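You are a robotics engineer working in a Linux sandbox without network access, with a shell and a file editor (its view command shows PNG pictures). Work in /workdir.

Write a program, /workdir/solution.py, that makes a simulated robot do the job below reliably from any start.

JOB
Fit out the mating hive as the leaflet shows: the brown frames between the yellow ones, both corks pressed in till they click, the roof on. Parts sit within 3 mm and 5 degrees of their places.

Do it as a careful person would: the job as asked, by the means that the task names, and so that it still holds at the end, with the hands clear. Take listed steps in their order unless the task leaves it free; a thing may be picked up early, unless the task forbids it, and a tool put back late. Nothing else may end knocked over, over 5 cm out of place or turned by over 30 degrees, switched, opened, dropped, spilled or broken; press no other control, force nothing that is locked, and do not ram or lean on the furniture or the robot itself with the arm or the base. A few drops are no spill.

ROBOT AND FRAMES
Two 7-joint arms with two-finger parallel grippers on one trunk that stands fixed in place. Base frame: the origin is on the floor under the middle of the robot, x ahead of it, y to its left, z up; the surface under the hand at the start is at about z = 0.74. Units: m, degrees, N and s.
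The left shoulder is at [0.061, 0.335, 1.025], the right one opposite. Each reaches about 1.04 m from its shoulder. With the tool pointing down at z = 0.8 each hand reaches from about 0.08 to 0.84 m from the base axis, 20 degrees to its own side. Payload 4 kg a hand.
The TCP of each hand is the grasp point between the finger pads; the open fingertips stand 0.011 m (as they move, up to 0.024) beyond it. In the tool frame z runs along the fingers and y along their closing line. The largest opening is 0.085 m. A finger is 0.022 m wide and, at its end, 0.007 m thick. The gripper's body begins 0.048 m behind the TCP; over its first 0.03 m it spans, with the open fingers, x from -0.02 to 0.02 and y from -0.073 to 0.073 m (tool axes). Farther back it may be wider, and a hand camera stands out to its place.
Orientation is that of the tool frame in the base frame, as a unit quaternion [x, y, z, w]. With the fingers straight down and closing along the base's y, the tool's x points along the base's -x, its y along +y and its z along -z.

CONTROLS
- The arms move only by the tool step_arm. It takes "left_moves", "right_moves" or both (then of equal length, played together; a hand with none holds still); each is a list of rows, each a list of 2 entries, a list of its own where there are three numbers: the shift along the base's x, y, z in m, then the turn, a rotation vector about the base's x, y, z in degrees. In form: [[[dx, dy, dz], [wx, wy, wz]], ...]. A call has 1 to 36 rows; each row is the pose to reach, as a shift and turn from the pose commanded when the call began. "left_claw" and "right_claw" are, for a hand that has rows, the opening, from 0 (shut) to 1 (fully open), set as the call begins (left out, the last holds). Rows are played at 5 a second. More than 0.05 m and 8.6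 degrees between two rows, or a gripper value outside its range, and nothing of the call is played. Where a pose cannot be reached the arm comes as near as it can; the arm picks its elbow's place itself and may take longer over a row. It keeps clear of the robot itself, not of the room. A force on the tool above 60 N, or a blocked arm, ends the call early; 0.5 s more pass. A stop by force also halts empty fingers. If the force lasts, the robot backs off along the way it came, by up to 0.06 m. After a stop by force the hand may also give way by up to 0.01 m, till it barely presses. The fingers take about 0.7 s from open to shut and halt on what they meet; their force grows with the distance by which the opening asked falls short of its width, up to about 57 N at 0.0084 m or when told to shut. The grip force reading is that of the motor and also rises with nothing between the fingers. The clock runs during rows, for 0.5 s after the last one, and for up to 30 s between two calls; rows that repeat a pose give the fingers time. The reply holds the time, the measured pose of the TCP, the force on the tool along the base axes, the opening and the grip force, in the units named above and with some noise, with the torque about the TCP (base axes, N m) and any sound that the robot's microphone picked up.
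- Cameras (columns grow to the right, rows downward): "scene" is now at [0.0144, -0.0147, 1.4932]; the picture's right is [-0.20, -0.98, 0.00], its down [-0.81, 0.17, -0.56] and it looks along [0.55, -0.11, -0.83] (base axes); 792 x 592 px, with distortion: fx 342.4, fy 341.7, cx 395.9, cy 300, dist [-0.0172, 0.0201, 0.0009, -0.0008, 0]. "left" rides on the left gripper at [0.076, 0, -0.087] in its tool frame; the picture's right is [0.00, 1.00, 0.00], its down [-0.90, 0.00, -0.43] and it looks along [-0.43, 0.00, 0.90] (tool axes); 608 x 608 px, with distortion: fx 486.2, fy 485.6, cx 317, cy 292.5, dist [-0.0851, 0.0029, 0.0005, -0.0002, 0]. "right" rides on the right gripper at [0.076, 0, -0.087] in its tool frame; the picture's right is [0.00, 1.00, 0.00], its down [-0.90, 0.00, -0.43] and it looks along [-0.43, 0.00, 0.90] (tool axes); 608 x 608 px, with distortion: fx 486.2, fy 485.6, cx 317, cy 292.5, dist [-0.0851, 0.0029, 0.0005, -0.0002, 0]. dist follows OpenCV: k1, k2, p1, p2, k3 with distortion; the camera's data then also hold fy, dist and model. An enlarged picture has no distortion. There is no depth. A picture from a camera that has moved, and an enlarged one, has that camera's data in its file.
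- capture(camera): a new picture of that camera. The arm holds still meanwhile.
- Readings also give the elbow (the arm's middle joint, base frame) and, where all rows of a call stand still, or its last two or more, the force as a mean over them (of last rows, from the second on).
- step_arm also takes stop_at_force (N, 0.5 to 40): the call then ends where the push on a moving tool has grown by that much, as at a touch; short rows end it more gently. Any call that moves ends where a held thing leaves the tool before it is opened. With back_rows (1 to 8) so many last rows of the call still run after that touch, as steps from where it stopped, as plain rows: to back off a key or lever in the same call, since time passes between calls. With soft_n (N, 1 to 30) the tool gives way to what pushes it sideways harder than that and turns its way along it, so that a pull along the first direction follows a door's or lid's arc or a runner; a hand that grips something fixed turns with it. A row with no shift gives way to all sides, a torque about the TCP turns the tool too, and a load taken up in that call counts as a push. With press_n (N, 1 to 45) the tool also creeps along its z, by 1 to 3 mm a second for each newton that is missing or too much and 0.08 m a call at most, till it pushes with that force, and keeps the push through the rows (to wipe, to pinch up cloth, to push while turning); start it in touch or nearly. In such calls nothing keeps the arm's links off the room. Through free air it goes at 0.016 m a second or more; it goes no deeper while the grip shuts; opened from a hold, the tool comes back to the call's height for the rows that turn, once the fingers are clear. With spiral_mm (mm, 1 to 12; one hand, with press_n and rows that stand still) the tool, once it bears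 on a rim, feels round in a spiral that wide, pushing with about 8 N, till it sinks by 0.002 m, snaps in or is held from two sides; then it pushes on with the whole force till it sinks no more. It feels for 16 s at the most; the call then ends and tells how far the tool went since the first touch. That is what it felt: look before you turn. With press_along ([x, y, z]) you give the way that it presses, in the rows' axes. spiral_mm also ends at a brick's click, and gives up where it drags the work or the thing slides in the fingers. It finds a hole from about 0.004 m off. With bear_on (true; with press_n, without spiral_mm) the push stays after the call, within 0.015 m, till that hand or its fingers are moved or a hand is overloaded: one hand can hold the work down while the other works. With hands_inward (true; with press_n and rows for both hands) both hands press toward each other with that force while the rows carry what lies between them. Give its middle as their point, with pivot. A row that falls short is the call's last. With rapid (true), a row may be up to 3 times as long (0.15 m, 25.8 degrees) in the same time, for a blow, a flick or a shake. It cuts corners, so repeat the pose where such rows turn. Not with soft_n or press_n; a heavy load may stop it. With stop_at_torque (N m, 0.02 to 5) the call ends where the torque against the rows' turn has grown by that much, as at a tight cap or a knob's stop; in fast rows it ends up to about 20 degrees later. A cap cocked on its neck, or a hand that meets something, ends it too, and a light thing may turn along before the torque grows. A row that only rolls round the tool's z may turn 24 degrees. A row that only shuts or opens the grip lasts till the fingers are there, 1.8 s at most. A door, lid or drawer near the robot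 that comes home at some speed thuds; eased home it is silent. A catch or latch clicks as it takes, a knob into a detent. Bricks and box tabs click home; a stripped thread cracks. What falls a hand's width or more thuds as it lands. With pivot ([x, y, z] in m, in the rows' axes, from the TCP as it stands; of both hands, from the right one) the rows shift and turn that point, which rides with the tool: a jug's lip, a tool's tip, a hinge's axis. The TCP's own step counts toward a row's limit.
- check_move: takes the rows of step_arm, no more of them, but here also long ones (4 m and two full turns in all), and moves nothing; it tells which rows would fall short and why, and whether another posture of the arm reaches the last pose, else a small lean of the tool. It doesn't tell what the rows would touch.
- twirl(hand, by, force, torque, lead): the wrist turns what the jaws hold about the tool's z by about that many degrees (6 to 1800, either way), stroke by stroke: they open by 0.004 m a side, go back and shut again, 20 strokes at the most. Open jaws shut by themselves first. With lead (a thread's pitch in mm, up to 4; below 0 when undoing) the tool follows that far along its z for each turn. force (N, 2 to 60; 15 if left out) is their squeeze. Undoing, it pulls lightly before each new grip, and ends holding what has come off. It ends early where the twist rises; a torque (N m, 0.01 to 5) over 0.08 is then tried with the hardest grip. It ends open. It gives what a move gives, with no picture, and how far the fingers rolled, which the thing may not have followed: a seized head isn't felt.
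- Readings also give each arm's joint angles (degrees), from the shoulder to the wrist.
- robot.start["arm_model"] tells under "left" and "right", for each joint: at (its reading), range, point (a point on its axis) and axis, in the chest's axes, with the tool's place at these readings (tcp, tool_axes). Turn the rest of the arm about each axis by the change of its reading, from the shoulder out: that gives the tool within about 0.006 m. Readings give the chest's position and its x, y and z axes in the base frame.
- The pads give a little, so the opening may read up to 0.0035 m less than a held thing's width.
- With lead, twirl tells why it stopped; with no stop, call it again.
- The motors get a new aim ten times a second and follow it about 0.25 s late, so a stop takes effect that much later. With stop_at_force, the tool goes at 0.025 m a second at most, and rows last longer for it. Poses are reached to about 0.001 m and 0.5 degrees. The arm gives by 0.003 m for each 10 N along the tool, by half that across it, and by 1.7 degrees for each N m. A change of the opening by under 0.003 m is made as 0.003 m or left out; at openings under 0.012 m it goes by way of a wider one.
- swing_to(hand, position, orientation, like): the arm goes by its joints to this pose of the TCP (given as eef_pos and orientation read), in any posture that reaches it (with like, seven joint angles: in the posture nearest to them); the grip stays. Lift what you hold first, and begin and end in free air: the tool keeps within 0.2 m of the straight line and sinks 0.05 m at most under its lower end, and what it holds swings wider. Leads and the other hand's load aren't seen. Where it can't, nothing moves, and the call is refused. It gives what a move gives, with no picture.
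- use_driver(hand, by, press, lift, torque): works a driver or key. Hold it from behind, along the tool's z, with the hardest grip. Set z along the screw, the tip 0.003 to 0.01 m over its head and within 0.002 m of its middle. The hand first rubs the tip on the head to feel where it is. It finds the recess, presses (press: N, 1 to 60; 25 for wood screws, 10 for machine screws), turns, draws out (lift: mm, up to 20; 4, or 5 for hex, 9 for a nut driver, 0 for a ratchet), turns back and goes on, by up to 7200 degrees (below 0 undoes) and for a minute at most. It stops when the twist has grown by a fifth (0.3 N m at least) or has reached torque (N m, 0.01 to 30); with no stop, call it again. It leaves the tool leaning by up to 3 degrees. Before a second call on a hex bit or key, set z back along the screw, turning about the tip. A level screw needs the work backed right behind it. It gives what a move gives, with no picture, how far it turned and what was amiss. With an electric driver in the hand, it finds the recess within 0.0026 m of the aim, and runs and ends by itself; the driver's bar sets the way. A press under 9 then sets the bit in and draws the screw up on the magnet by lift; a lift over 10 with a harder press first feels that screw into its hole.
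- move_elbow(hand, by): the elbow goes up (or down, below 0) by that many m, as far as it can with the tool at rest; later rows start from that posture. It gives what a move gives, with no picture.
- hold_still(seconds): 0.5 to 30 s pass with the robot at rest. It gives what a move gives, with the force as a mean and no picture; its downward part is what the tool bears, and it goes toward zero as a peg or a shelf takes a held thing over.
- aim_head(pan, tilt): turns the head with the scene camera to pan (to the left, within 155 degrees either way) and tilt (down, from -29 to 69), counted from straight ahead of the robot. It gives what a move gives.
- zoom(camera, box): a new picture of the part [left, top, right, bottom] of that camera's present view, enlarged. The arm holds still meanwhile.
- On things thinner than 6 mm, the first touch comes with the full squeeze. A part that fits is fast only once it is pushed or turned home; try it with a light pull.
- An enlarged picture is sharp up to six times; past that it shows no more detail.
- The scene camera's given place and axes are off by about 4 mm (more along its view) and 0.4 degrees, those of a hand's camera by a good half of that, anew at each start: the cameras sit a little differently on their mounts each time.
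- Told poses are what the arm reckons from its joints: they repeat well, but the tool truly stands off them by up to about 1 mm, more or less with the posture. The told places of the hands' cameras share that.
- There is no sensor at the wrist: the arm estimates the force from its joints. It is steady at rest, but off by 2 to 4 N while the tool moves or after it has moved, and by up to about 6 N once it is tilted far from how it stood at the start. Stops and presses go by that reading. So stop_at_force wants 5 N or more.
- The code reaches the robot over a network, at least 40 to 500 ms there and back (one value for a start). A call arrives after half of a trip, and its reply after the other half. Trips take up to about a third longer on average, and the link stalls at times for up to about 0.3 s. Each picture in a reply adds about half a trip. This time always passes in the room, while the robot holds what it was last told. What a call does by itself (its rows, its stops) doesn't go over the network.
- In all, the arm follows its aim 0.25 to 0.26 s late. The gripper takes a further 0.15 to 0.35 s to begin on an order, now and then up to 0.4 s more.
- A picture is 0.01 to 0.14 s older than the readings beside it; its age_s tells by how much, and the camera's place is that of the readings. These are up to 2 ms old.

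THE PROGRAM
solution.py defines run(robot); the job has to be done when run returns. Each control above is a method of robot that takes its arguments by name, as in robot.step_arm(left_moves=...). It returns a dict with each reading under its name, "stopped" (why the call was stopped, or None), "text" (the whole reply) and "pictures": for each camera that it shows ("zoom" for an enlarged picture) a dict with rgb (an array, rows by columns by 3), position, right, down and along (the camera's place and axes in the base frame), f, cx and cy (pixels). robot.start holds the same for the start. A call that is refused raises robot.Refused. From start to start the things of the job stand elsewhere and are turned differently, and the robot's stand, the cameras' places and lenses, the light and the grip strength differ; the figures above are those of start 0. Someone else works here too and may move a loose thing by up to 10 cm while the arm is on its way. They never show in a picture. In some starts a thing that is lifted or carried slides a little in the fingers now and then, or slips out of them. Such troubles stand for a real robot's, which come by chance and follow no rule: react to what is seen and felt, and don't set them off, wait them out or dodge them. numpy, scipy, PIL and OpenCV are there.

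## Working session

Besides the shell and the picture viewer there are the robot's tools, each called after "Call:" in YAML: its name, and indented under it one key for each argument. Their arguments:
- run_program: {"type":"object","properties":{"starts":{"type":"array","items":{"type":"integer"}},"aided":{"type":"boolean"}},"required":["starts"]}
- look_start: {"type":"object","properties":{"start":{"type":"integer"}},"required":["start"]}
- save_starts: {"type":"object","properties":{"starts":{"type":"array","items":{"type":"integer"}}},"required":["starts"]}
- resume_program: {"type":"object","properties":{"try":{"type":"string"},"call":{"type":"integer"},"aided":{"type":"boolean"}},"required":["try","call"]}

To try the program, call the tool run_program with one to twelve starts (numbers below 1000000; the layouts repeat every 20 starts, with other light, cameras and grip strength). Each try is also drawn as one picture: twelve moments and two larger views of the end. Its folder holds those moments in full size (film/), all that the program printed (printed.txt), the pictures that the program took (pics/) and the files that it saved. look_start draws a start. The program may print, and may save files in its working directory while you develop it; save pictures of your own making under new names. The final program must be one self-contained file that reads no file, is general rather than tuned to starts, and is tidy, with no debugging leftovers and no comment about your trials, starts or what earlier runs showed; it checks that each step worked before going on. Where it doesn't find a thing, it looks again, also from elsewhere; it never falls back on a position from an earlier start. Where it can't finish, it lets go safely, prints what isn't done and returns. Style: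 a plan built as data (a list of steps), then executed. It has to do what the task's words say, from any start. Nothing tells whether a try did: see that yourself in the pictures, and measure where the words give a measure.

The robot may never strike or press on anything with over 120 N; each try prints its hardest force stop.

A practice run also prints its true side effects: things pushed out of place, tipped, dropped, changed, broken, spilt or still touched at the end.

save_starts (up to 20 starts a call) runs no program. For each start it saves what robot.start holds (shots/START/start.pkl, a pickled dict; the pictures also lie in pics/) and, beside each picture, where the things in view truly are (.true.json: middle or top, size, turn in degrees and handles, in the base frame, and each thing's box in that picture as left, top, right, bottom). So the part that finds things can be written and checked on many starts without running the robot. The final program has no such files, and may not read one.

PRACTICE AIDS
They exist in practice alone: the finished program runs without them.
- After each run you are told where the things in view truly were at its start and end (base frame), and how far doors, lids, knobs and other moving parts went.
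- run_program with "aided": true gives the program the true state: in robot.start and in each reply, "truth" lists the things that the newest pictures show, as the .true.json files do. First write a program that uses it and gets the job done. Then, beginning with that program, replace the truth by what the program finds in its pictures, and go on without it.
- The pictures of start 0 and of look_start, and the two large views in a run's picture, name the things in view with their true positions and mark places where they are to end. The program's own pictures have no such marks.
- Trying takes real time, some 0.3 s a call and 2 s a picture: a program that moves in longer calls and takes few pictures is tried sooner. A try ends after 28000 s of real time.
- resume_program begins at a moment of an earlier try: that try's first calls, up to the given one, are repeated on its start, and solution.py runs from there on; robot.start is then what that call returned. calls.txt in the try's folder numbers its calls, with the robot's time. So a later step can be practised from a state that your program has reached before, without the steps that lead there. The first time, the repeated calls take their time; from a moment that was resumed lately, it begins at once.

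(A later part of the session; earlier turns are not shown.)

```bash
cd /workdir && cat src/55*.py src/58*.py
```

```text
# ---------------------------------------------------------------------------------------------
# Choosing hands, grasps and ways
# ---------------------------------------------------------------------------------------------

CARRYING_HEIGHT = TABLE + 0.15
MEETING_POINT = (0.42, 0.0, 1.04)
MEETING_TURNS = [turn("z", yaw) @ turn("y", lean) for lean in (0, -30, 30) for yaw in (0, 30, -30)]
DROPS = (2 * MM, 4 * MM, 6 * MM)
LETTING_GO = 4
STANDOFF = shift(z=-25 * MM)


@dataclass(eq=False)
class Option:
    """One hand and grasp for a part at one place.

    The hand comes down from `rise` above and goes the last bit along its fingers; in a snug place it goes straight
    up and down, and barely opens.  It treats the part as if it stood at `place @ alike`: turned so that it looks
    the same, or swivelled.
    """
    hand: Hand
    grasp: Grasp
    part: Thing
    place: np.ndarray
    alike: np.ndarray
    rise: float = 0.0
    obstacles: list = ()
    snug: bool = False
    swivel: float = 0.0
    drop: float = 0.0

    @property
    def tool(self):
        return self.place @ self.alike @ self.grasp.tool

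    @property
    def hover(self):
        return self.tool if self.snug else self.tool @ STANDOFF

    @property
    def opening(self):
        """The gap (mm) with which the fingers come or go."""
        hold = self.grasp.hold
        return hold.width + (LETTING_GO if self.snug else hold.play + 0.55 * abs(self.swivel))

    @property
    def in_hand(self):
        """The part's pose in the tool's frame once the fingers have shut."""
        return inverse(self.grasp.askew(np.clip(self.swivel, -8, 8)) @ self.grasp.tool)

    def spans(self, gap):
        """Whether shut fingers that stand so far apart have the part between them."""
        return -2.5 < gap / MM - self.grasp.hold.width < 2.5 + min(abs(self.swivel), 12) / 2

    @cached_property
    def strain(self):
        tool = self.tool
        lean = np.degrees(np.arccos(np.clip(-tool[2, 2], -1, 1)))
        if lean > 72:
            return np.inf
        return (self.grasp.cost / 2 + abs(self.swivel) / 15 + (max(lean - 15, 0) / 60) ** 2
                + max(self.hand.strain(raised(tool, height)) for height in (0, self.rise)))

    @cached_property
    def crowding(self):
        """A cost for the lack of room round the hand; infinite where it would strike something."""
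        def room(T, obstacles=self.obstacles):
            return clearance(gripper(T, self.opening), obstacles)

        def cost(tight, enough):
            return 1.5 * max(0.0, 1 - tight / enough) ** 2

        hand, itself = gripper(self.tool, self.opening), [(self.part.shape, self.place)]
        if lowest(hand) < TABLE + 2 * MM or lowest(hand[1:]) < TABLE + 6 * MM or clearance(hand[1:], itself) < 3 * MM:
            return np.inf
        tight = room(self.tool)
        if tight < 1 * MM and not self.snug:
            return np.inf
        above = min(room(raised(self.tool, height)) for height in (0.02, 0.05, 0.1))
        if not self.snug:
            above = min(above, *(room(raised(self.hover, height)) for height in (0.0, 0.04, 0.09)))
            if min(room(raised(self.hover, height), itself) for height in (0.015, 0.04, 0.07)) < 1 * MM:
                return np.inf
        tight = min(above, tight)
        if not self.snug or tight > 1 * MM:
            return cost(tight, 10 * MM) if tight > 1 * MM else np.inf
        self.drop = next((drop for drop in DROPS if room(raised(self.tool, drop)) > 0), DROPS[-1])
        tight = min(above, room(raised(self.tool, self.drop)))
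        return self.drop / (8 * MM) + cost(tight, 3 * MM) if tight > -1.5 * MM else np.inf


@dataclass(eq=False)
class Carry:
    """One hand and grasp for a part in free air.  It counts as crowded unless it leads onward."""
    hand: Hand
    grasp: Grasp
    strain: float = 0.0
    onward: callable = bool

    @cached_property
    def crowding(self):
        return 0.0 if self.onward(self) else np.inf


def options(part, place, hands, obstacles, grasps, rise=None, snug=False):
    """The ways to take a part from a pose or, given a rise, to put it there."""
    taking = rise is None
    rise = max(0.1, CARRYING_HEIGHT - lowest([(part.shape, place)])) if taking else rise
    found = [Option(hand, grasp, part, place, alike @ grasp.askew(swivel) if swivel else alike, rise, obstacles, snug, swivel)
             for hand, grasp, alike in itertools.product(hands, grasps, part.kind.turns)
             for swivel in (grasp.hold.swivels if taking else (0,))]
    return [option for option in found if option.strain < np.inf]


@dataclass(order=True)
class Route:
    """How a part is taken or is held, and what is done with it next."""
    cost: float = 20.0
    first: object = field(default=None, compare=False)
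    then: object = field(default=None, compare=False)


def cheapest(firsts, thens, toll, to_beat, handing_over=False):
    """The best route from one of the first options to one of the others.  Room is worked out only where it may matter."""
    firsts, thens = (sorted(some, key=lambda option: option.strain) for some in (firsts, thens))
    for first in firsts:
        for then in thens:
            cost = toll + first.strain + then.strain
            if cost >= to_beat.cost:
                break
            if handing_over:
                suits = first.hand is not then.hand and first.grasp.tool[:3, 2] @ then.grasp.tool[:3, 2] < 0.6
            else:
                suits = first.hand is then.hand and first.grasp is then.grasp
            if not suits:
                continue
            if first.crowding == np.inf:
                break
            cost += first.crowding + then.crowding
            if handing_over and cost < to_beat.cost:
                cost += awkwardness(first.hand, first.grasp, then.hand, then.grasp)
            to_beat = min(to_beat, Route(cost, first, then))
    return to_beat


def meeting(giver, held, taker, wanted, point):
    """The strain and the pose with which one hand offers a part to the other: both lean toward it, each from its side."""
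    a, b = held.tool[:3, 2], wanted.tool[:3, 2]
    halfway = unit([a + b - 0.02 * held.tool[:3, 0], a - b])
    upright = pose(rotation=Rotation.align_vectors([(0, 0, -1), (0, -giver.side, 0)], halfway)[0].as_matrix())
    offers = []
    for number, variant in enumerate(MEETING_TURNS):
        T = pose(point) @ variant @ upright @ pose(-wanted.pinch[:3, 3])
        strain = giver.strain(T @ held.tool @ STANDOFF) + taker.strain(T @ wanted.tool @ STANDOFF)
        if strain < np.inf:
            strain += sum(max(hand.strain(T @ grasp.tool @ shift(z=-back)) for back in (0, 0.08))
                          for hand, grasp in ((giver, held), (taker, wanted)))
        offers.append((strain / 2 + 0.3 * np.sqrt(number), number, T))
    return min(offers)[::2]


@lru_cache(maxsize=None)
def awkwardness(giver, held, taker, wanted):
    """A cost for passing a part from one grasp to another; infinite where the hands would touch."""
    room = min(clearance(gripper(held.tool, held.hold.width + held.hold.play * giving),
                         gripper(wanted.tool, wanted.hold.width + wanted.hold.play * (not giving))) for giving in (0, 1))
    if room < 1 * MM:
        return np.inf
    return meeting(giver, held, taker, wanted, MEETING_POINT)[0] + max(0.0, 1 - room / (8 * MM))


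def meeting_place(giver, held, taker, wanted, part, obstacles):
    """Where a part changes hands: low, and over free table if the arms allow."""
    def cost(point):
        strain, T = meeting(giver, held, taker, wanted, point)
        bodies = [(part.shape, T)] + gripper(T @ held.tool, 60) + gripper(T @ wanted.tool, 60)
        if strain == np.inf or lowest(bodies) < TABLE + 0.05 or clearance(bodies, obstacles, fine=False) < 29 * MM:
            return np.inf, T
        below = min(shape.hull_distance(apply(inverse(U), [(*point[:2], TABLE + 0.01)]))[0] for shape, U in obstacles)
        return strain + 4 * (point[2] - TABLE) + 8 * max(0.0, 0.12 - below) + np.linalg.norm(point[:2] - part.middle[:2]), T

    points = itertools.product((0.38, 0.45, 0.52), (-0.16, -0.08, 0.0, 0.08, 0.16), (0.88, 0.96, 1.04, 1.1))
    least, T = min((cost(np.array(point)) for point in points), key=lambda offer: offer[0])
    return T if least < np.inf else meeting(giver, held, taker, wanted, MEETING_POINT)[1]


def free_spots(part, attitude, obstacles, area):
    """Poses on the table, well apart, at which there is room for a part in an attitude; the handiest first."""
    spots = [np.array((x, y)) for x in np.arange(0.26, 0.72, 0.02) for y in np.arange(-0.5, 0.5, 0.02)
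             if (area[:, :2] @ (x, y) + area[:, 2]).max() < 0.02]
    given = []
    for spot in sorted(spots, key=lambda spot: np.linalg.norm(spot - (0.4, 0)) + np.linalg.norm(spot - part.middle[:2]) / 2):
        T = shift(*spot, TABLE) @ attitude
        if all(np.linalg.norm(spot - other) > 0.08 for other in given):
            if clearance([(part.shape, T)], obstacles, fine=False) > 22 * MM:
                given.append(spot)
                yield T


def route(part, hands, obstacles, area):
    """The best way to bring a part to its seat: by one hand, from hand to hand, or by way of the table."""
    def passes_on(carry):
        return cheapest([Carry(carry.hand, carry.grasp)], puts, 0.0, Route(5.0), handing_over=True).then

    kind = part.kind
    puts = options(part, part.seat.pose, hands, obstacles, kind.grasps, part.seat.way_in[0][2] * MM, snug=True)
    if part.held:
        takes = [Carry(part.carrier, part.carrier.grip.grasp)]
    else:
        takes = options(part, part.pose, hands, obstacles, kind.all_grasps)
    if all(take.crowding == np.inf for take in sorted(takes, key=lambda take: take.strain)):
        return Route()
    best = cheapest(takes, puts, 0.0, Route())
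    best = cheapest(takes, puts, 3.0, best, handing_over=True)
    if kind.stands and best.cost > 3.5:
        stops = []
        for yaw in range(0, kind.symmetry or 1, 45):
            for spot in itertools.islice(free_spots(part, turn("z", yaw), obstacles, area), 4):
                if cheapest(options(part, spot, hands, obstacles, kind.grasps), puts, 0.0, Route(2.5)).then:
                    stops += options(part, spot, hands, obstacles, kind.all_grasps, 0.06)
        best = cheapest(takes, stops, 3.5, best)
        best = cheapest(takes, stops, 7.0, best, handing_over=True)
    if best.cost > 7.0:
        carries = [Carry(hand, grasp, grasp.cost / 2, passes_on) for hand in hands for grasp in kind.all_grasps]
        best = cheapest(takes, carries, 7.0, best, handing_over=True)
    return best


def slider(thing, S, hands, obstacles):
    """The best option for sliding a thing over the table by a shift, or None."""
    def cost(option):
        end = gripper(S @ option.tool, option.opening)
        if clearance(end, obstacles) < 5 * MM:
            return np.inf
        return option.strain + option.crowding + max(option.hand.strain(raised(S @ option.tool, h)) for h in (0, 0.08))

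    best = min(options(thing, thing.pose, hands, obstacles, thing.kind.grasps), key=cost, default=None)
    return best if best and cost(best) < np.inf else None


def make_room(part, hands, things, laden, area, lengths):
    """The option and the shift for sliding a neighbour aside so that a hand gets at a part, or None."""
    near = [thing for thing in things if thing.flat and thing.kind.holds
            and thing.shape.hull_distance(apply(inverse(thing.pose), part.middle[None]))[0] < 0.2]
    offers = []
    for length, thing in itertools.product(lengths, near):
        rest = placed(other for other in things if thing not in other.stack)
        start, shape = thing.offset, laden(thing)
        away = heading(thing.middle - part.middle)
        for turned in (0, 25, -25, 50, -50, 75, -75, 100, -100):
            along = length * turn("z", away + turned)[:3, 0]
            room = [clearance([(shape, pose(share * along) @ start)], rest + placed([part]), fine=False) for share in (0, 0.3, 0.6, 1)]
            if min(room[1:]) < min(room[0], 6 * MM) or not (option := slider(thing, pose(along), hands, rest)):
                continue
            thing.offset = pose(along) @ start
            cost = route(part, hands, placed(things), area).cost + 30 * length
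            thing.offset = start
            offers.append(Route(cost, option, pose(along)))
            if cost < 6.0 + 30 * length:
                return min(offers)
    return min(offers + [Route()])


def way(hand, goal, load, obstacles):
    """Stops that lead to a goal: straight up, across at a height that clears everything, and straight down."""
    def room(T):
        bodies = gripper(T, hand.gap / MM) + [(shape, T @ offset) for shape, offset in load]
        return min(lowest(bodies) - TABLE, clearance(bodies, obstacles, fine=False))

    def lifted(T, height):
        T = raised(T, max(0.0, height - T[2, 3]))
        inward = shift(*unit(np.r_[(hand.shoulder - T[:3, 3])[:2], 0]) * 0.02)
        for _ in range(6):
            T = inward @ T if hand.strain(T) == np.inf else T
        return T

    start = hand.aim
    for margin, height in itertools.product((20 * MM, 6 * MM), np.arange(min(start[2, 3], goal[2, 3]), 1.22, 0.03)):
        first, last = lifted(start, height), lifted(goal, height)
        crossing = [first] + hand.line(first, last, 0.03, 12)
        if all(hand.reaches(T) for T in crossing[1:]) and all(room(T) > margin for T in crossing):
            return [first, last, goal]
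    raise Trouble(f"no clear way for the {hand.name} hand")


# ---------------------------------------------------------------------------------------------
# Keeping track of the table
# ---------------------------------------------------------------------------------------------

FAINT, CONVINCING, BEYOND_DOUBT = 0.18, 0.33, 0.55
COARSE, FINE = (4.0, 2.0, 1.0, 0.5, 0.3), (1.5, 0.8, 0.4, 0.3)
WHOLE_TABLE = ((0.17, -0.68), (1.0, 0.7))
SURVEY = [((x, y, TABLE + 0.05), radius) for x, radius in ((0.33, 0.22), (0.72, 0.25)) for y in (0.44, 0, -0.44)]
TOUR = [(x, y, TABLE) for x in (0.69, 0.4) for y in (0.0, 0.38, -0.38)]
SCENE_NUDGE, HAND_NUDGE = (1.0, 1.0, 1.5, 0.05, 0.05, 0.05), (0.4, 0.4, 0.4, 0.04, 0.04, 0.04)
SCENE_MOUNT, HAND_MOUNT = (4, 4, 7, 0.4, 0.4, 0.4), (3, 3, 4, 0.3, 0.3, 0.3)


def around(point, reach):
    return np.array(point[:2]) - reach, np.array(point[:2]) + reach


class Bench:
    """The things on the table, and the ways of seeing where they are."""

    def __init__(self, rig, things):
        self.rig, self.things = rig, things
        self.area = None

    def others(self, *but, even_lost=False):
        """The things whose places are known, without the given ones and what those bear."""
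        return [thing for thing in self.things if thing.known and not set(but) & set(thing.stack)
                and (even_lost or not any(bearer.lost for bearer in thing.stack))]

    def laden(self, thing):
        """The shape of a thing together with all that it bears."""
        def solids(bearer, T):
            return [solid for part in self.things if part.carrier is bearer and not part.lost
                    for solid in [s.unpainted_at(T @ part.offset) for s in part.shape.solids] + solids(part, T @ part.offset)]

        load = solids(thing, np.eye(4))
        return Shape(thing.shape.solids + load) if load else thing.shape

    def travel(self, hand, goal):
        """Take a hand and its load to a pose in free air, over everything else."""
        if np.any(np.array(apart(hand.aim, goal)) > (2 * MM, 1)):
            load = [thing for thing in self.things if thing.carrier is hand]
            obstacles = placed(self.others(*load, even_lost=True))
            hand.move(*way(hand, goal, [(thing.shape, thing.offset) for thing in load], obstacles))

    def park(self, *but):
        """Get the hands out of the way, except the given ones."""
        for hand in self.rig.hands:
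            if hand not in but and apart(hand.pose, hand.home)[0] > 0.02:
                self.travel(hand, hand.home)
                if hand.grip is None:
                    hand.swing_home()

    def overlook(self, point, distance, hand=None, side=0):
        """A picture of a point from above, by the given hand or else by the nearest empty one."""
        def vantage(tilt, turned):
            T = pointing_down(heading(point - hand.shoulder) + turned, tilt)
            return pose(point - apply(T @ CAMERA_IN_TOOL, (0, 0, distance))) @ T

        point = np.array(point)
        hand = hand or min(self.rig.hands, key=lambda h: (h.grip is not None, np.linalg.norm(point - h.shoulder)))
        stances = [(abs(tilt - 12) / 40 + abs(less) / 60, vantage(tilt, side * (1 - less / 90)))
                   for tilt in range(-4, 50, 8) for less in (0, 30, 60)]
        self.park(hand)
        self.travel(hand, min(stances, key=lambda stance: stance[0] + hand.strain(stance[1]))[1])
        if hand.grip is None and hand.gap < FULL_GAP - 5 * MM:
            hand.set_gap(FULL_GAP)
        return self.rig.capture(hand.name)

    def survey(self):
        self.park()
        return [self.rig.zoom(point, radius) for point, radius in SURVEY]

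    def measure(self, things, views, tolerances=FINE, more=()):
        """Fit things to views.  Gives the evidence for each."""
        for view in views:
            view.nudge = np.eye(4)
        unknowns = [thing.unknown() for thing in things] + list(more)
        unknowns += [Unknown(view, "nudge", SCENE_NUDGE if view.camera == "scene" else HAND_NUDGE) for view in views]
        rest = [thing for thing in self.others() if thing not in things]
        matches = fit(things, views, unknowns, rest, tolerances)
        return [evidence(thing, views, [t for t in rest + things if t is not thing], [m for m in matches if m.thing is thing])
                for thing in things]

    def best_fit(self, things, views, guesses):
        """Fit things from each guess (the first thing's pose, tolerances) until one is beyond doubt; keep the best."""
        start, results = [thing.offset for thing in things], []
        for T, tolerances in guesses:
            for thing, offset in zip(things, start):
                thing.offset = offset
            things[0].pose = T
            results.append((self.measure(things, views, tolerances), [thing.pose for thing in things]))
            if min(results[-1][0]) > BEYOND_DOUBT:
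                break
        scores, poses = max(results, key=lambda result: sum(result[0]))
        for thing, T, offset, score in zip(things, poses, start, scores):
            thing.offset = offset
            if score > CONVINCING:
                thing.pose = T
        return scores

    def search(self, thing, views, patch):
        return Search(thing, self.laden(thing), views, self.others(thing), patch)

    def accept(self, thing, sighting, better_than=CONVINCING):
        """Take a thing to be where it was sighted, if the evidence is good enough.  Tells whether it is."""
        if sighting.score > better_than:
            thing.carrier, thing.offset, thing.lie, thing.lost = None, sighting.pose, sighting.lie, False
        return sighting.score > better_than

    def confirm(self, thing, views):
        """Measure a thing, and what it rests in, in fresh views; if it has been moved, search round about."""
        things = thing.stack[::-1]
        base = things[0]
        scores = self.best_fit(things, views, [(base.pose, FINE), (base.pose, COARSE)])
        if scores[0] < BEYOND_DOUBT and base.flat:
            sighting = self.search(base, views[:1], around(base.middle, 0.13)).on_table([base.lie])
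            if self.accept(base, sighting, max(CONVINCING, scores[0] + 0.08)):
                scores = self.best_fit(things, views, [(base.pose, FINE)])
        if scores[-1] < CONVINCING:
            doubtful = next(t for t, score in zip(things, scores) if score < CONVINCING)
            doubtful.lost = True
            raise Trouble(f"the {doubtful.name} is not where it was")

    def sight(self, thing, views, patch, places):
        """The best sighting of a thing in a patch: at one of some places, on the table, or leaning anywhere."""
        search = self.search(thing, views, patch)
        best = max(search.at(places), search.on_table(thing.kind.lies if thing.seat else [thing.lie], 1))
        return max(best, search.anyhow()) if thing.seat and best.score < BEYOND_DOUBT else best

    def look_for(self, thing, point):
        """Look for a thing round a point, and then closely at what may be it.  Tells whether it is found."""
        point = np.array([*point[:2], TABLE + 0.04])
        self.park()
        views = [self.rig.zoom(point, 0.25)]
        views.insert(0, self.overlook(point, 0.46))
        haunts = [base.pose @ offset for base, offset in thing.haunts]
        sighting = self.sight(thing, views, around(point, 0.2), haunts)
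        if sighting.score < FAINT:
            return False
        middle = apply(sighting.pose, thing.shape.middle)
        views.insert(0, self.overlook(middle, 0.26 + thing.shape.radius / 2, side=70))
        return self.accept(thing, self.sight(thing, views, around(middle, 0.04), [sighting.pose]))

    def recover(self, thing):
        """Find a thing that has fallen, been moved or is hidden: round its last place first, then everywhere."""
        def points():
            if thing.known:
                yield thing.middle
            lies = thing.kind.lies if thing.known and thing.seat else thing.kind.lies[:1]
            sighting = self.search(thing, self.survey(), WHOLE_TABLE).on_table(lies)
            if sighting.score > FAINT:
                yield sighting.pose[:3, 3]
            yield from (other.middle for other in self.others(thing) if other.kind in (HIVE, HOLDER))
            yield from TOUR

        if not any(self.look_for(thing, point) for point in points()):
            raise Trouble(f"the {thing.name} is nowhere to be seen")

    def locate(self, things, views):
        """Find things as they are laid out: with the scene camera, or else with the hands' cameras."""
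        def missing():
            return [thing for thing in things if thing.lost or not thing.known]

        for thing in missing():
            self.accept(thing, self.search(thing, views, WHOLE_TABLE).on_table(thing.kind.lies[:1]))
        for point in TOUR:
            if missing():
                view = self.overlook(point, 0.46)
                for thing in missing():
                    self.accept(thing, self.search(thing, [view], around(point, 0.28)).on_table(thing.kind.lies[:1]))

    def calibrate(self, hand, hive):
        """Learn how a hand's camera truly sits, from three sides of the hive."""
        views = [self.overlook(hive.middle, 0.34, hand, side) for side in (-75, 0, 75)]
        learn_cast(views, self.others())
        mount, results = views[0].mount, []
        for start in (hive.pose, hive.pose @ turn("z", 180)):
            hive.pose, mount.error = start, np.eye(4)
            self.measure([hive], views, (8.0, 6.0) + COARSE, [Unknown(mount, "error", HAND_MOUNT)])
            results.append((min(self.measure([hive], [view], FINE[-1:])[0] for view in views), hive.pose, mount.error))
        score, hive.pose, mount.error = max(results, key=lambda result: result[0])
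        if score < CONVINCING:
            hive.lost, mount.error = True, np.eye(4)
            raise Trouble("the hive is not where it was")

    def calibrate_scene(self, hive):
        """Learn how the scene camera truly sits, now that the hands have measured the hive."""
        self.park()
        view = self.rig.zoom(hive.middle, 0.15)
        view.mount.error = np.eye(4)
        matches = fit([hive], [view], [Unknown(view.mount, "error", SCENE_MOUNT)], self.others(hive), (8.0, 6.0) + COARSE)
        if evidence(hive, [view], self.others(hive), matches) < CONVINCING or apart(np.eye(4), view.mount.error)[1] > 1.5:
            hive.lost, view.mount.error = True, np.eye(4)
            raise Trouble("the hive is not where it was")

    def tell_apart(self, frames, views):
        """Give the frames, brown ones first, the places in the holder at which their labels are least yellow."""
        def blueness(offset):
            label = apply(frames[0].carrier.pose @ offset, [(0, y * MM, 102 * MM) for y in range(-15, 16, 5)])
            view = min(views, key=lambda v: np.abs(v.project(label[3]) / v.size - 0.5).max())
            return np.median(view.tint(view.colours(view.project(label)[None]))[0, :, 1])

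        for frame, offset in zip(frames, sorted((frame.offset for frame in frames), key=blueness, reverse=True)):
            frame.offset = offset
```

```bash
cd /workdir && cat src/60*.py src/70*.py dev/harness.py dev/lib.py
```

```text
# ---------------------------------------------------------------------------------------------
# Taking, passing on and fitting parts
# ---------------------------------------------------------------------------------------------

SIDESTEPS = ((0, 0), (0, 0), (0.8, 0), (-0.8, 0), (0, 1), (0, -1))
SLIDES = [shift(x * MM, 0, z * MM) @ turn("y", angle) for x, z, angle in
          ((0, 0, 0), (0, 5, 0), (0, 0, 7), (0, 0, -7), (5, 0, 0), (-5, 0, 0), (0, 5, 14), (0, 5, -14))]


@dataclass(eq=False)
class Seat:
    """Where a part belongs, in or on a base, and the points above it (mm) at which it is lined up.

    The part may have to be pressed till it clicks, and it may cover another one, which then has to sit right.
    """
    base: Thing
    offset: np.ndarray
    way_in: tuple
    awaits_click: bool = False
    covers: Thing = None

    @property
    def pose(self):
        return self.offset if self.base is None else self.base.pose @ self.offset

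    def miss(self, part):
        """How far a part is from this seat: the distance of its middle, and the angle."""
        angle = min(apart(self.pose @ alike, part.pose)[1] for alike in part.kind.turns)
        if not part.kind.symmetry:
            angle = np.degrees(np.arccos(min(1.0, self.pose[:3, 2] @ part.pose[:3, 2])))
        return np.linalg.norm(apply(self.pose, part.shape.middle) - part.middle), angle

    def is_close_to(self, part):
        distance, angle = self.miss(part)
        return distance < 6 * MM and angle < 8

    def is_filled_by(self, part):
        if part.kind is CORK:
            return self.is_close_to(part) and not self.awaits_click
        distance, angle = self.miss(part)
        return distance < 2.6 * MM and angle < 4


class Fitter:
    """Moves one part at a time from wherever it is to its seat."""

    def __init__(self, rig, bench):
        self.rig, self.bench = rig, bench

    def advance(self, part):
        """Make the next move that brings a part nearer to being fitted."""
        seat = part.seat
        lost = [thing for thing in seat.base.stack[::-1] + part.stack[::-1] if thing.lost or thing.offset is None]
        busy = [hand for hand in self.rig.hands if hand.grip and hand.grip.part is not part]
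        if busy:
            self.set_aside(busy[0])
        elif lost:
            self.bench.recover(lost[0])
        elif part.carrier is None and seat.is_close_to(part):
            part.pass_to(seat.base)
            self.bench.confirm(part, [self.bench.overlook(part.middle, 0.33), self.rig.zoom(part.middle, 0.15)])
        elif seat.awaits_click and not part.held and seat.is_close_to(part):
            self.press(part)
        else:
            self.carry_on(part)

    def carry_on(self, part):
        best = route(part, self.rig.hands, placed(self.bench.others(part)), self.bench.area)
        if best.then is None:
            part.lost = not part.held
            if part.held:
                self.set_aside(part.carrier)
            raise Trouble("no hand can bring it to its place")
        try:
            if not part.held:
                self.take(best.first)
            elif best.then.hand is not part.carrier:
                self.hand_over(part, best.then.hand, best.then.grasp)
            elif best.then.snug:
                self.put(best.then, part.seat)
            else:
                self.put(best.then, Seat(None, best.then.place, ((0, 0, best.then.rise / MM), (0, 0, 15))))
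        except Trouble:
            (best.then if part.held else best.first).grasp.cost += 0.6
            raise

    def back_off(self):
        """After trouble: note what has slipped, and lift the hands clear."""
        for hand in self.rig.hands:
            if hand.grip and not hand.holding:
                self.forget(hand)
            load = placed([hand.grip.part]) if hand.grip else []
            lift = CARRYING_HEIGHT - lowest(gripper(hand.pose, hand.gap / MM) + load)
            if lift > 0:
                hand.follow(hand.line(hand.aim, raised(hand.aim, lift), 0.015))

    def forget(self, hand):
        """Note that a part has left a hand and will have to be looked for."""
        part, hand.grip = hand.grip.part, None
        part.pass_to(None)
        part.lost = True

    def set_aside(self, hand):
        """Lay a part down gently on a free spot of the table, as it hangs in the hand."""
        part = hand.grip.part
        attitude = lying(part.shape, -part.pose[2, :3])
        attitude = pose(rotation=part.pose[:3, :3] @ attitude[:3, :3].T) @ attitude
        obstacles = placed(self.bench.others(part))
        for yaw in (0, 45, -45, 90, -90):
            for spot in free_spots(part, turn("z", yaw) @ attitude, obstacles, self.bench.area):
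                tool = spot @ inverse(part.offset)
                if hand.strain(tool) < np.inf and clearance(gripper(tool, FULL_GAP / MM), obstacles) > 10 * MM:
                    self.bench.park(hand)
                    self.bench.travel(hand, raised(tool, 0.04))
                    hand.feel(raised(tool, -10 * MM))
                    opening = hand.grip.opening
                    self.forget(hand)
                    hand.set_gap(opening * MM)
                    hand.move(hand.aim @ STANDOFF, step=0.01)
                    hand.lift(0.08)
                    return
        raise Trouble(f"there is no room to lay the {part.name} down")

    def take(self, option):
        hand, part = option.hand, option.part
        self.bench.park(hand)
        hand.set_gap(option.opening * MM)
        self.bench.travel(hand, raised(option.hover, option.rise - 0.025))
        planned = option.place
        for near in (False, True):
            if near and hand.feel(option.hover):
                raise Trouble("the hand met something on its way down")
            self.bench.confirm(part, [self.rig.capture(hand.name)])
            if np.any(np.array(apart(planned, part.pose)) > (12 * MM, 8)):
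                raise Trouble("it lies elsewhere than was thought")
            option.place = part.pose
        try:
            if hand.feel(option.hover @ shift(z=1 * MM), option.tool) and apart(hand.pose, option.tool)[0] > 2 * MM:
                raise Trouble("the fingers met something on their way down")
            if part.carrier:
                part.haunts.append((part.carrier, part.offset))
            rise = 0.04 if part.flat else option.rise
            self.pinch(option)
        except Trouble:
            hand.move(option.hover, step=0.01)
            raise
        hand.lift(rise)
        self.require_hold(hand)

    def pinch(self, option):
        hand, part = option.hand, option.part
        hand.set_gap(0.0)
        if not option.spans(hand.gap):
            hand.set_gap(option.opening * MM)
            raise Trouble("the fingers did not close on it")
        hand.grip, part.carrier, part.offset = option, hand, option.in_hand

    def require_hold(self, hand):
        if not hand.holding:
            raise Trouble("it slipped out of the fingers")

    def see_held(self, part, views, bases=()):
        """Measure how a part sits in the fingers, along with what it is to go into."""
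        self.require_hold(part.carrier)
        pinch = part.carrier.grip.grasp.pinch
        guesses = [(part.pose, FINE)] + [(part.pose @ pinch @ slide @ inverse(pinch), COARSE) for slide in SLIDES]
        if self.bench.best_fit([part], views, guesses)[0] < CONVINCING:
            raise Trouble("it cannot be made out between the fingers")
        if bases:
            self.bench.confirm(bases[0], views[::-1])
            self.bench.best_fit(list(bases[::-1]) + [part], views, [(bases[-1].pose, FINE[1:])])

    def hand_over(self, part, taker, grasp):
        giver = part.carrier
        held = giver.grip.grasp
        meet = meeting_place(giver, held, taker, grasp, part, placed(self.bench.others(part)))
        self.bench.park(giver)
        self.bench.travel(giver, meet @ held.tool)
        self.see_held(part, [self.rig.capture(giver.name), self.rig.zoom(part.middle, 0.1)])
        giver.move(meet @ inverse(part.offset))
        receive = Option(taker, grasp, part, meet, np.eye(4))
        taker.set_gap(receive.opening * MM)
        self.bench.travel(taker, receive.tool @ shift(z=-0.08))
        try:
            taker.move(receive.tool @ shift(z=-0.03), step=0.02)
            self.see_held(part, [self.rig.capture(hand.name) for hand in (giver, taker)])
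            receive.place = part.pose
            if taker.feel(receive.tool @ shift(z=-0.029), receive.tool):
                raise Trouble("the hands met")
            self.require_hold(giver)
            self.pinch(receive)
        except Trouble:
            taker.move(taker.aim @ shift(z=-0.08), step=0.02)
            raise
        giver.grip = None
        giver.set_gap((held.hold.width + held.hold.play) * MM)
        giver.move(giver.aim @ shift(z=-0.07), step=0.015)
        self.bench.park(taker)
        self.require_hold(taker)

    def put(self, option, seat):
        hand, part = option.hand, option.part
        bases = (seat.covers or seat.base).stack if seat.base else []

        def tool(point):
            return seat.pose @ pose(np.array(point) * MM) @ option.alike @ inverse(part.offset)

        def line_up(point):
            for _ in range(3):
                views = [self.rig.capture(hand.name), self.rig.zoom((part.middle + seat.pose[:3, 3]) / 2, 0.15)]
                self.see_held(part, views, bases)
                distance, angle = apart(hand.pose @ part.offset, tool(point) @ part.offset)
                if apart(planned, seat.pose)[0] > 15 * MM or not all(base.fitted for base in bases[:-1]):
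                    raise Trouble(f"the {bases[0].name} has shifted")
                if distance < 3 * MM and angle < 2:
                    return
                hand.move(tool(point), step=0.01)

        planned = seat.pose
        self.bench.park(hand)
        self.bench.travel(hand, tool(seat.way_in[0]))
        bottom = option.drop / MM - 0.5
        for point, following in zip(seat.way_in, seat.way_in[1:] + ((0, 0, bottom),)):
            for sidestep in SIDESTEPS:
                line_up(point)
                start, goal = (tool(np.add(p, (*sidestep, 0))) for p in (point, following))
                if not hand.feel(start, start, goal) or (hand.pose - goal)[2, 3] < (7 if seat.awaits_click else 2) * MM:
                    break
                self.require_hold(hand)
                hand.lift((start - hand.aim)[2, 3])
            else:
                raise Trouble("it does not go in")
        self.require_hold(hand)
        part.carrier, hand.grip = seat.base, None
        part.pose, part.lie = seat.pose @ option.alike, np.eye(4)
        hand.set_gap(option.opening * MM)
        if not option.snug:
            hand.move(hand.aim @ STANDOFF, step=0.01)
        hand.lift(0.08)
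        self.inspect(part, hand)

    def press(self, part):
        """Push a part down with shut fingertips, harder and harder, until it clicks."""
        def touch(hand, side, tilt):
            top = apply(part.pose, (0, 0, part.shape.high[2]))
            return pose(top) @ pointing_down(heading(top - hand.shoulder) + side, tilt) @ shift(z=-fingertip(0.0))

        def cost(stance):
            T = touch(*stance)
            return stance[0].strain(T) + abs(stance[2]) / 10 + np.hypot(*np.divide(apart(stance[0].aim, T), (0.3, 90)))

        stance = min(itertools.product(self.rig.hands, range(-120, 121, 15), (0, 10, -10, 20, -20)), key=cost)
        hand = stance[0]
        self.bench.park(hand)
        self.bench.travel(hand, raised(touch(*stance), 0.07))
        self.inspect(part, hand)
        hand.set_gap(0.0)
        hand.move(raised(touch(*stance), 12 * MM), step=0.02)
        self.rig.sounds = ""
        hand.feel(raised(touch(*stance), -8 * MM))
        for _ in range(12):
            if "snap" in self.rig.sounds or "click" in self.rig.sounds or hand.force > 50:
                break
            hand.follow([raised(hand.aim, -depth * MM) for depth in (1, 2, 2)])
        clicked = "snap" in self.rig.sounds or "click" in self.rig.sounds
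        hand.lift((touch(*stance) - hand.aim)[2, 3] + 0.06)
        hand.set_gap(FULL_GAP)
        self.inspect(part, hand)
        part.seat.awaits_click = not clicked and (part.pose - part.seat.pose)[2, 3] > 1.0 * MM

    def inspect(self, part, hand):
        """Measure a part that has been let go, with the camera of a hand above it and with the scene camera."""
        self.bench.confirm(part, [self.rig.capture(hand.name), self.rig.zoom(part.middle, 0.15)])


# ---------------------------------------------------------------------------------------------
# The plan
# ---------------------------------------------------------------------------------------------

MOVES_PER_STEP = 24


@dataclass(frozen=True)
class Step:
    """Fit a part in a base, at a place in the base's frame, by way of points above that place (all in mm)."""
    part: str
    base: str
    place: tuple
    way_in: tuple
    clicks: bool = False
    covers: str = None


def down(*heights):
    return tuple((0, 0, height) for height in heights)


PLAN = [
    Step("entrance gate", "hive", (-30, -72.3, 12), ((0, -8, 125), (0, 0, 43))),
    Step("queen grid", "hive", (47, 0, 12), down(130, 106)),
    Step("feeder", "hive", (78.6, 0, 12), down(120)),
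    Step("float", "feeder", (0, 0, 3), down(125, 105)),
    Step("first brown frame", "hive", (-48, 0, 20), down(120, 19)),
    Step("second brown frame", "hive", (-12, 0, 20), down(120, 19)),
    Step("first yellow frame", "hive", (-83.5, 0, 20), down(120, 19)),
    Step("second yellow frame", "hive", (23.6, 0, 20), down(120, 19)),
    Step("crown board", "hive", (0, 0, 124), down(30, 8)),
    Step("first cork", "crown board", (-79, 0, 0), down(35, 14), clicks=True),
    Step("second cork", "crown board", (79, 0, 0), down(35, 14), clicks=True),
    Step("roof", "hive", (0, 0, 114), down(55, 24), covers="crown board"),
]

KINDS = {
    "leaflet": LEAFLET, "hive": HIVE, "roof": ROOF, "frame holder": HOLDER, "crown board": BOARD, "feeder": FEEDER,
    "float": FLOAT, "entrance gate": GATE, "gate rest": REST, "first cork": CORK, "second cork": CORK, "queen grid": GRID,
    "first brown frame": BROWN_FRAME, "second brown frame": BROWN_FRAME,
    "first yellow frame": YELLOW_FRAME, "second yellow frame": YELLOW_FRAME,
}


def get_bearings(rig, bench, things):
    """Clear the view, learn how the cameras sit and find everything on the table."""
    hive, holder, grid, leaflet = (things[name] for name in ("hive", "frame holder", "queen grid", "leaflet"))
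    frames = [thing for thing in things.values() if thing.kind in (BROWN_FRAME, YELLOW_FRAME)]
    for part, offset in zip(frames + [grid], [shift(x * MM, 0, 20 * MM) for x in HOLDER_NOTCHES] + [GRID_IN_HOLDER]):
        part.carrier, part.offset = holder, offset
    for hand in rig.hands:
        hand.swing_home()
    rig.call("aim_head", pan=0, tilt=54)
    rig.scene = rig.capture("scene")
    learn_cast([rig.scene], [])
    bench.accept(leaflet, bench.search(leaflet, [rig.scene], WHOLE_TABLE).on_table(LEAFLET.lies[:1]))
    bench.locate([hive], bench.survey())
    if not hive.known:
        raise Trouble("the hive is nowhere to be seen")
    for hand in rig.hands:
        bench.calibrate(hand, hive)
    bench.calibrate_scene(hive)
    views = bench.survey()
    bench.locate([thing for thing in things.values() if thing.carrier is None and thing is not leaflet], views)
    if not holder.known:
        raise Trouble("the frame holder is nowhere to be seen")
    bench.tell_apart(frames, views)
    bench.area = ConvexHull([thing.middle[:2] for thing in bench.others(leaflet)]).equations


def persist(fitter, name, action, attempts):
    """Carry out an action; after trouble, back off and try again.  Tells whether it went through."""
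    for _ in range(attempts):
        try:
            action()
            return True
        except Trouble as trouble:
            print(f"{name}: {trouble}")
            with suppress(Trouble):
                fitter.back_off()
    return False


def run(robot):
    rig = Rig(robot)
    things = {name: Thing(name, kind) for name, kind in KINDS.items()}
    bench = Bench(rig, list(things.values()))
    fitter = Fitter(rig, bench)
    for step in PLAN:
        part = things[step.part]
        part.seat = Seat(things[step.base], pose(np.array(step.place) * MM), step.way_in, step.clicks, things.get(step.covers))
        part.haunts.append((part.seat.base, part.seat.offset))

    def open_steps():
        return [step for step in PLAN if not things[step.part].fitted]

    moves = Counter()
    if persist(fitter, "looking round", lambda: get_bearings(rig, bench, things), 3):
        while open_steps() and moves[step := open_steps()[0]] < MOVES_PER_STEP:
            moves[step] += 1
            persist(fitter, step.part, lambda: fitter.advance(things[step.part]), 1)
    for hand in rig.hands:
        persist(fitter, "letting go", lambda: hand.grip and fitter.set_aside(hand), 3)
    persist(fitter, "clearing the hands", bench.park, 3)
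    print("Not done: " + ", ".join(step.part for step in open_steps()) if open_steps() else "The hive is fitted out.")


# ===== development harness (not part of the final program) =====
import pickle, time, traceback, builtins
LOG = []; FITS = []; PICS = []; TRUTH = {}; STATE = {}
TRUE_NAME = {"hive": "mating hive", "roof": "hive roof", "feeder": "syrup feeder", "float": "feeder float", "first cork": "feed hole cork",
             "second cork": "feed hole cork", "first brown frame": "comb frame", "second brown frame": "comb frame",
             "first yellow frame": "foundation frame", "second yellow frame": "foundation frame"}
def log(*a): LOG.append(" ".join(str(x) for x in a))
def print(*a):
    log("PRINT", *a); builtins.print("[%d]" % STATE.get("calls", 0), *a)
def f1(v, k=1): return "(" + ",".join(("%." + str(k) + "f") % x for x in v) + ")"
_call = Rig.call
def call(self, control, **kw):
    before = {h.name: h.aim for h in self.hands}
    try: r = _call(self, control, **kw)
    except Trouble as t:
        log("REFUSED", t); raise
    STATE["calls"] = STATE.get("calls", 0) + 1
    if r.get("truth") and r.get("pictures"):
        tr = r["truth"]; tr = tr.get("things", tr) if isinstance(tr, dict) else tr
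        TRUTH["now"] = tr
    s = "#%d t%.0f %s" % (STATE["calls"], self.reading["time_s"], control)
    if control == "step_arm":
        h = [h for h in self.hands if h.name + "_moves" in kw][0]; rows = kw[h.name + "_moves"]
        goal = pose(before[h.name][:3, 3] + rows[-1][0], Rotation.from_rotvec(rows[-1][1], degrees=True).as_matrix() @ before[h.name][:3, :3])
        s = s[:-8] + "%s n%d d%s %s at%s err%s %.1fdeg F%s gap%.1f" % (h.name[0].upper(), len(rows), f1(np.array(rows[-1][0]) / MM), " ".join("%s=%s" % (k.split("_")[-1], np.round(v, 2)) for k, v in kw.items() if "moves" not in k),
             f1(h.pose[:3, 3] / MM, 0), f1((h.pose - goal)[:3, 3] / MM), apart(h.pose, goal)[1], f1(h.read("wrist_force"), 0), h.gap / MM)
        if len(rows) > 3 and np.linalg.norm(rows[-1][0]) > 0.1: s += " j" + f1(h.read("joint angles"), 0)
        if r["stopped"]: s += " STOP " + str(r["stopped"])
        extra = {k: v for k, v in r.items() if not k.startswith(("left", "right", "chest", "head")) and k not in ("time_s", "stopped", "text", "pictures", "truth") and not k.startswith("stopped")}
        if extra: s += " " + str(extra)
        if "press_n" in kw and not STATE.get("told"): STATE["told"] = 1; s += "\n" + r["text"]
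    elif control == "hold_still" and kw["seconds"] == 0.5 or control in ("capture", "zoom"): return r
    else: s += " " + str(kw.get("camera", kw.get("hand", "")))
    log(s); return r
Rig.call = call
_view = Rig.view
def view(self, camera, picture):
    v = _view(self, camera, picture); v.index = len(PICS)
    PICS.append(dict(camera=camera, call=STATE["calls"], reading={k: x for k, x in self.reading.items() if k not in ("pictures", "text")}, truth=TRUTH.get("now")))
    return v
Rig.view = view
def off_truth(t):
    c = [x for x in TRUTH.get("now") or [] if x["name"] == TRUE_NAME.get(t.name, t.name)]
    if not c: return ""
    x = min(c, key=lambda x: np.linalg.norm(np.array(x["centre"]) - t.middle))
    return " e" + f1((t.middle - x["centre"]) / MM) + ("/%.1f" % (wrap(2 * (heading(t.pose[:, 0]) - x["yaw"])) / 2) if t.kind.symmetry else "")
_measure = Bench.measure
def snapshot(bench): return [(t.name, t.pose, getattr(t.carrier, "name", None), t.lie) for t in bench.things if t.known]
def measure(self, things, views, tolerances=FINE, more=()):
    before = [t.pose for t in things]; snap = snapshot(self)
    sc = _measure(self, things, views, tolerances, more)
    FITS.append(dict(names=[t.name for t in things], before=snap, state=snapshot(self), views=[(v.index, v.nudge, v.mount.error, v.mount.cast) for v in views]))
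    def one(t, b, s):
        out = "%s %.2f mv%.1f/%.1f%s" % (t.name, s, np.linalg.norm(apply(b, t.shape.middle) - t.middle) / MM, apart(b, t.pose)[1], off_truth(t))
        if t.held:
            g = t.carrier.grip.grasp; six = twist(inverse(g.pinch) @ g.tool @ t.offset @ g.pinch)
            out += " inhand" + f1(np.r_[six[:3] / MM, np.degrees(six[3:])])
        return out
    log("   fit%d tol%g" % (len(FITS) - 1, tolerances[0]), " | ".join(one(*x) for x in zip(things, before, sc)))
    return sc
Bench.measure = measure
_search = search
def search(thing, *a):
    r = _search(thing, *a)
    log("   search", thing.name, "%.2f" % r[0], "" if r[1] is None else f1(r[1][:3, 3] / MM, 0) + " %.0f" % heading(r[1][:, 0])); return r
_install = Fitter.install
def install(self, part, seat):
    log("=====", part.name); ok = _install(self, part, seat)
    if part.known and seat.base.known:
        log("===== done", part.name, ok, "miss %.1f mm %.1f deg" % (seat.miss(part)[0] / MM, seat.miss(part)[1]))
    return ok
Fitter.install = install
def _tell(name):
    inner = getattr(Fitter, name)
    def outer(self, o, *a):
        log("  >", name, o.hand.name, "tilt %.0f strain %.1f crowd %.1f drop %.0f swivel %d" % (np.degrees(np.arccos(-o.tool[2, 2].clip(-1, 1))), o.strain, o.__dict__.get("crowding", -1), o.drop / MM, o.swivel))
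        return inner(self, o, *a)
    setattr(Fitter, name, outer)
_tell("take"); _tell("put")
_run = run
def run(robot):
    t0 = time.process_time()
    try: _run(robot)
    except Exception:
        builtins.print(traceback.format_exc()[-1500:]); log(traceback.format_exc())
    finally:
        log("cpu %.0f s" % (time.process_time() - t0))
        open("log.txt", "w").write("\n".join(LOG) + "\n")
        pickle.dump(dict(fits=FITS, pics=PICS), open("fits.pkl", "wb"))
import json, glob, pickle, time, sys, os
from types import SimpleNamespace as NS
for f in sorted(glob.glob('/workdir/src/*.py')): exec(compile(open(f).read(),f,'exec'))
np.set_printoptions(suppress=True,linewidth=160)
exec('def load'+open('/workdir/dev/dims.py').read().split('def load')[1])
TKINDS={'mating hive':HIVE,'frame holder':HOLDER,'foundation frame':YELLOW_FRAME,'comb frame':BROWN_FRAME,'queen grid':GRID,'syrup feeder':FEEDER,'feeder float':FLOAT,'entrance gate':GATE,'crown board':BOARD,'hive roof':ROOF,'feed hole cork':CORK,'gate rest':REST,'leaflet':LEAFLET}
def true_pose(t):
    k=TKINDS[t['name']]; mid=k.shape.middle.copy()
    if t['name']=='leaflet': mid[1]=0
    return shift(*t['centre'])@turn('z',t['yaw'])@turn('x',t['tilt'] if t['name']=='entrance gate' else 0)@shift(*-mid)
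def truth(s):
    T={}
    for c in ['scene','left','right']:
        for t in json.load(open(f'/workdir/shots/{s}/pics/000_{c}.true.json'))['things']:
            if t['name'] in TKINDS: T[(t['name'],tuple(t['centre']))]=t
    out=[]
    for t in T.values():
        o=T_(TKINDS[t['name']].shape,true_pose(t)); o.name=t['name']; out.append(o)
    return out
def start_views(s):
    d=pickle.load(open(f'/workdir/shots/{s}/start.pkl','rb'))
    V={c:View(c,p,Mount()) for c,p in d['pictures'].items()}
    bl=[(sh,pose(d[h+'_eef_pos'],Rotation.from_quat(d[h+'_orientation']).as_matrix())) for h in ('left','right') for sh in gripper_shapes(85)]
    for c,v in V.items(): v.blockers=bl; v.name=f'{s}{c}'
    return V,d
LEAF={0:(0.879,-0.179,-91),1:(0.837,0.039,-82),3:(0.819,0.001,-85),5:(0.887,0.066,-93),6:(0.836,-0.104,-90),7:(0.833,-0.089,-90),10:(0.929,0.035,-82),13:(0.843,-0.026,-87),14:(0.936,-0.056,-95),16:(0.903,-0.115,-88),17:(0.808,-0.099,-88),19:(0.945,-0.001,-98),9:(0.799,0,-78)}
_truth=truth
def truth(s):
    s%=20; out=_truth(s); names=[t.name for t in out]
    def add(name,c,yaw,tilt=0):
        if name not in names:
            o=T_(TKINDS[name].shape,true_pose(dict(name=name,centre=c,yaw=yaw,tilt=tilt))); o.name=name; out.append(o)
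    if s in LEAF: add('leaflet',[*LEAF[s][:2],0.873],LEAF[s][2])
    if s==19: add('entrance gate',[0.757,0.043,0.745],150,67)
    if s==16: add('frame holder',[0.679,0.124,0.802],-90)
    return out
class FakeRobot:
    class Refused(Exception): pass
def survey_views(s):
    recs=pickle.load(open(f'/workdir/survey/{s}/survey.pkl','rb'))
    files=[f[:-4] for f in sorted(glob.glob(f'/workdir/survey/{s}/*.png')) if '/000_' not in f]
    rb=FakeRobot(); rb.start=pickle.load(open(f'/workdir/shots/{s}/start.pkl','rb')); rig=Rig(rb); V=[]
    for r,f in zip(recs,files):
        d=json.load(open(f+'.json')); d['rgb']=cv2.imread(f+'.png')[:,:,::-1]; rig.reading=r['reading']
        v=rig.view(r['camera'],d); v.name=f'{s} '+f.split('/')[-1]; V.append(v)
    return rig,V
SURVEYED=[0,1,3,5,6,7,10,13,14,16,17,19]
class Run:
    def __init__(s,name):
        s.dir=glob.glob(f'/workdir/runs/{name}*')[0]; d=pickle.load(open(s.dir+'/fits.pkl','rb')); s.fits,s.pics=d['fits'],d['pics']
        s.files=sorted([f[:-4] for f in glob.glob(s.dir+'/pics/*.png') if '/000_' not in f],key=lambda f:int(f.split('/')[-1].split('_')[0]))
        rb=FakeRobot(); rb.start=pickle.load(open('/workdir/shots/0/start.pkl','rb')); rb.start['chest position']=s.pics[0]['reading']['chest position']; s.rig=Rig(rb)
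    def view(s,i,nudge=None,error=None,cast=None):
        f=s.files[i]; d=json.load(open(f+'.json')); d['rgb']=cv2.imread(f+'.png')[:,:,::-1]; s.rig.reading=s.pics[i]['reading']
        v=s.rig.view(s.pics[i]['camera'],d); v.name='%s #%d'%(f.split('/')[-1],s.pics[i]['call'])
        if nudge is not None: v.nudge=nudge; v.mount.error=error; v.mount.cast=cast
        return v
    def fit(s,n,key='state'):
        F=s.fits[n]; V=[s.view(*x) for x in F['views']]; th={}
        for name,T,c,lie in F[key]:
            th[name]=t=Thing(name,KINDS[name]); t.offset=T; t.lie=lie
        for name,T,c,lie in F[key]:
            if c in th: th[name].pass_to(th[c])
            elif c:
                h=[h for h in s.rig.hands if h.name==c][0]; th[name].pass_to(h); k=KINDS[name]
                g=min(k.grasps,key=lambda g:(lambda a:a[0]/MM+a[1])(apart(inverse(g.tool),th[name].offset))); h.grip=NS(grasp=g,part=th[name],swivel=0,in_hand=inverse(g.tool))
        return Bench(s.rig,list(th.values())),[th[n] for n in F['names']],V
sys.tracebacklimit=4
```

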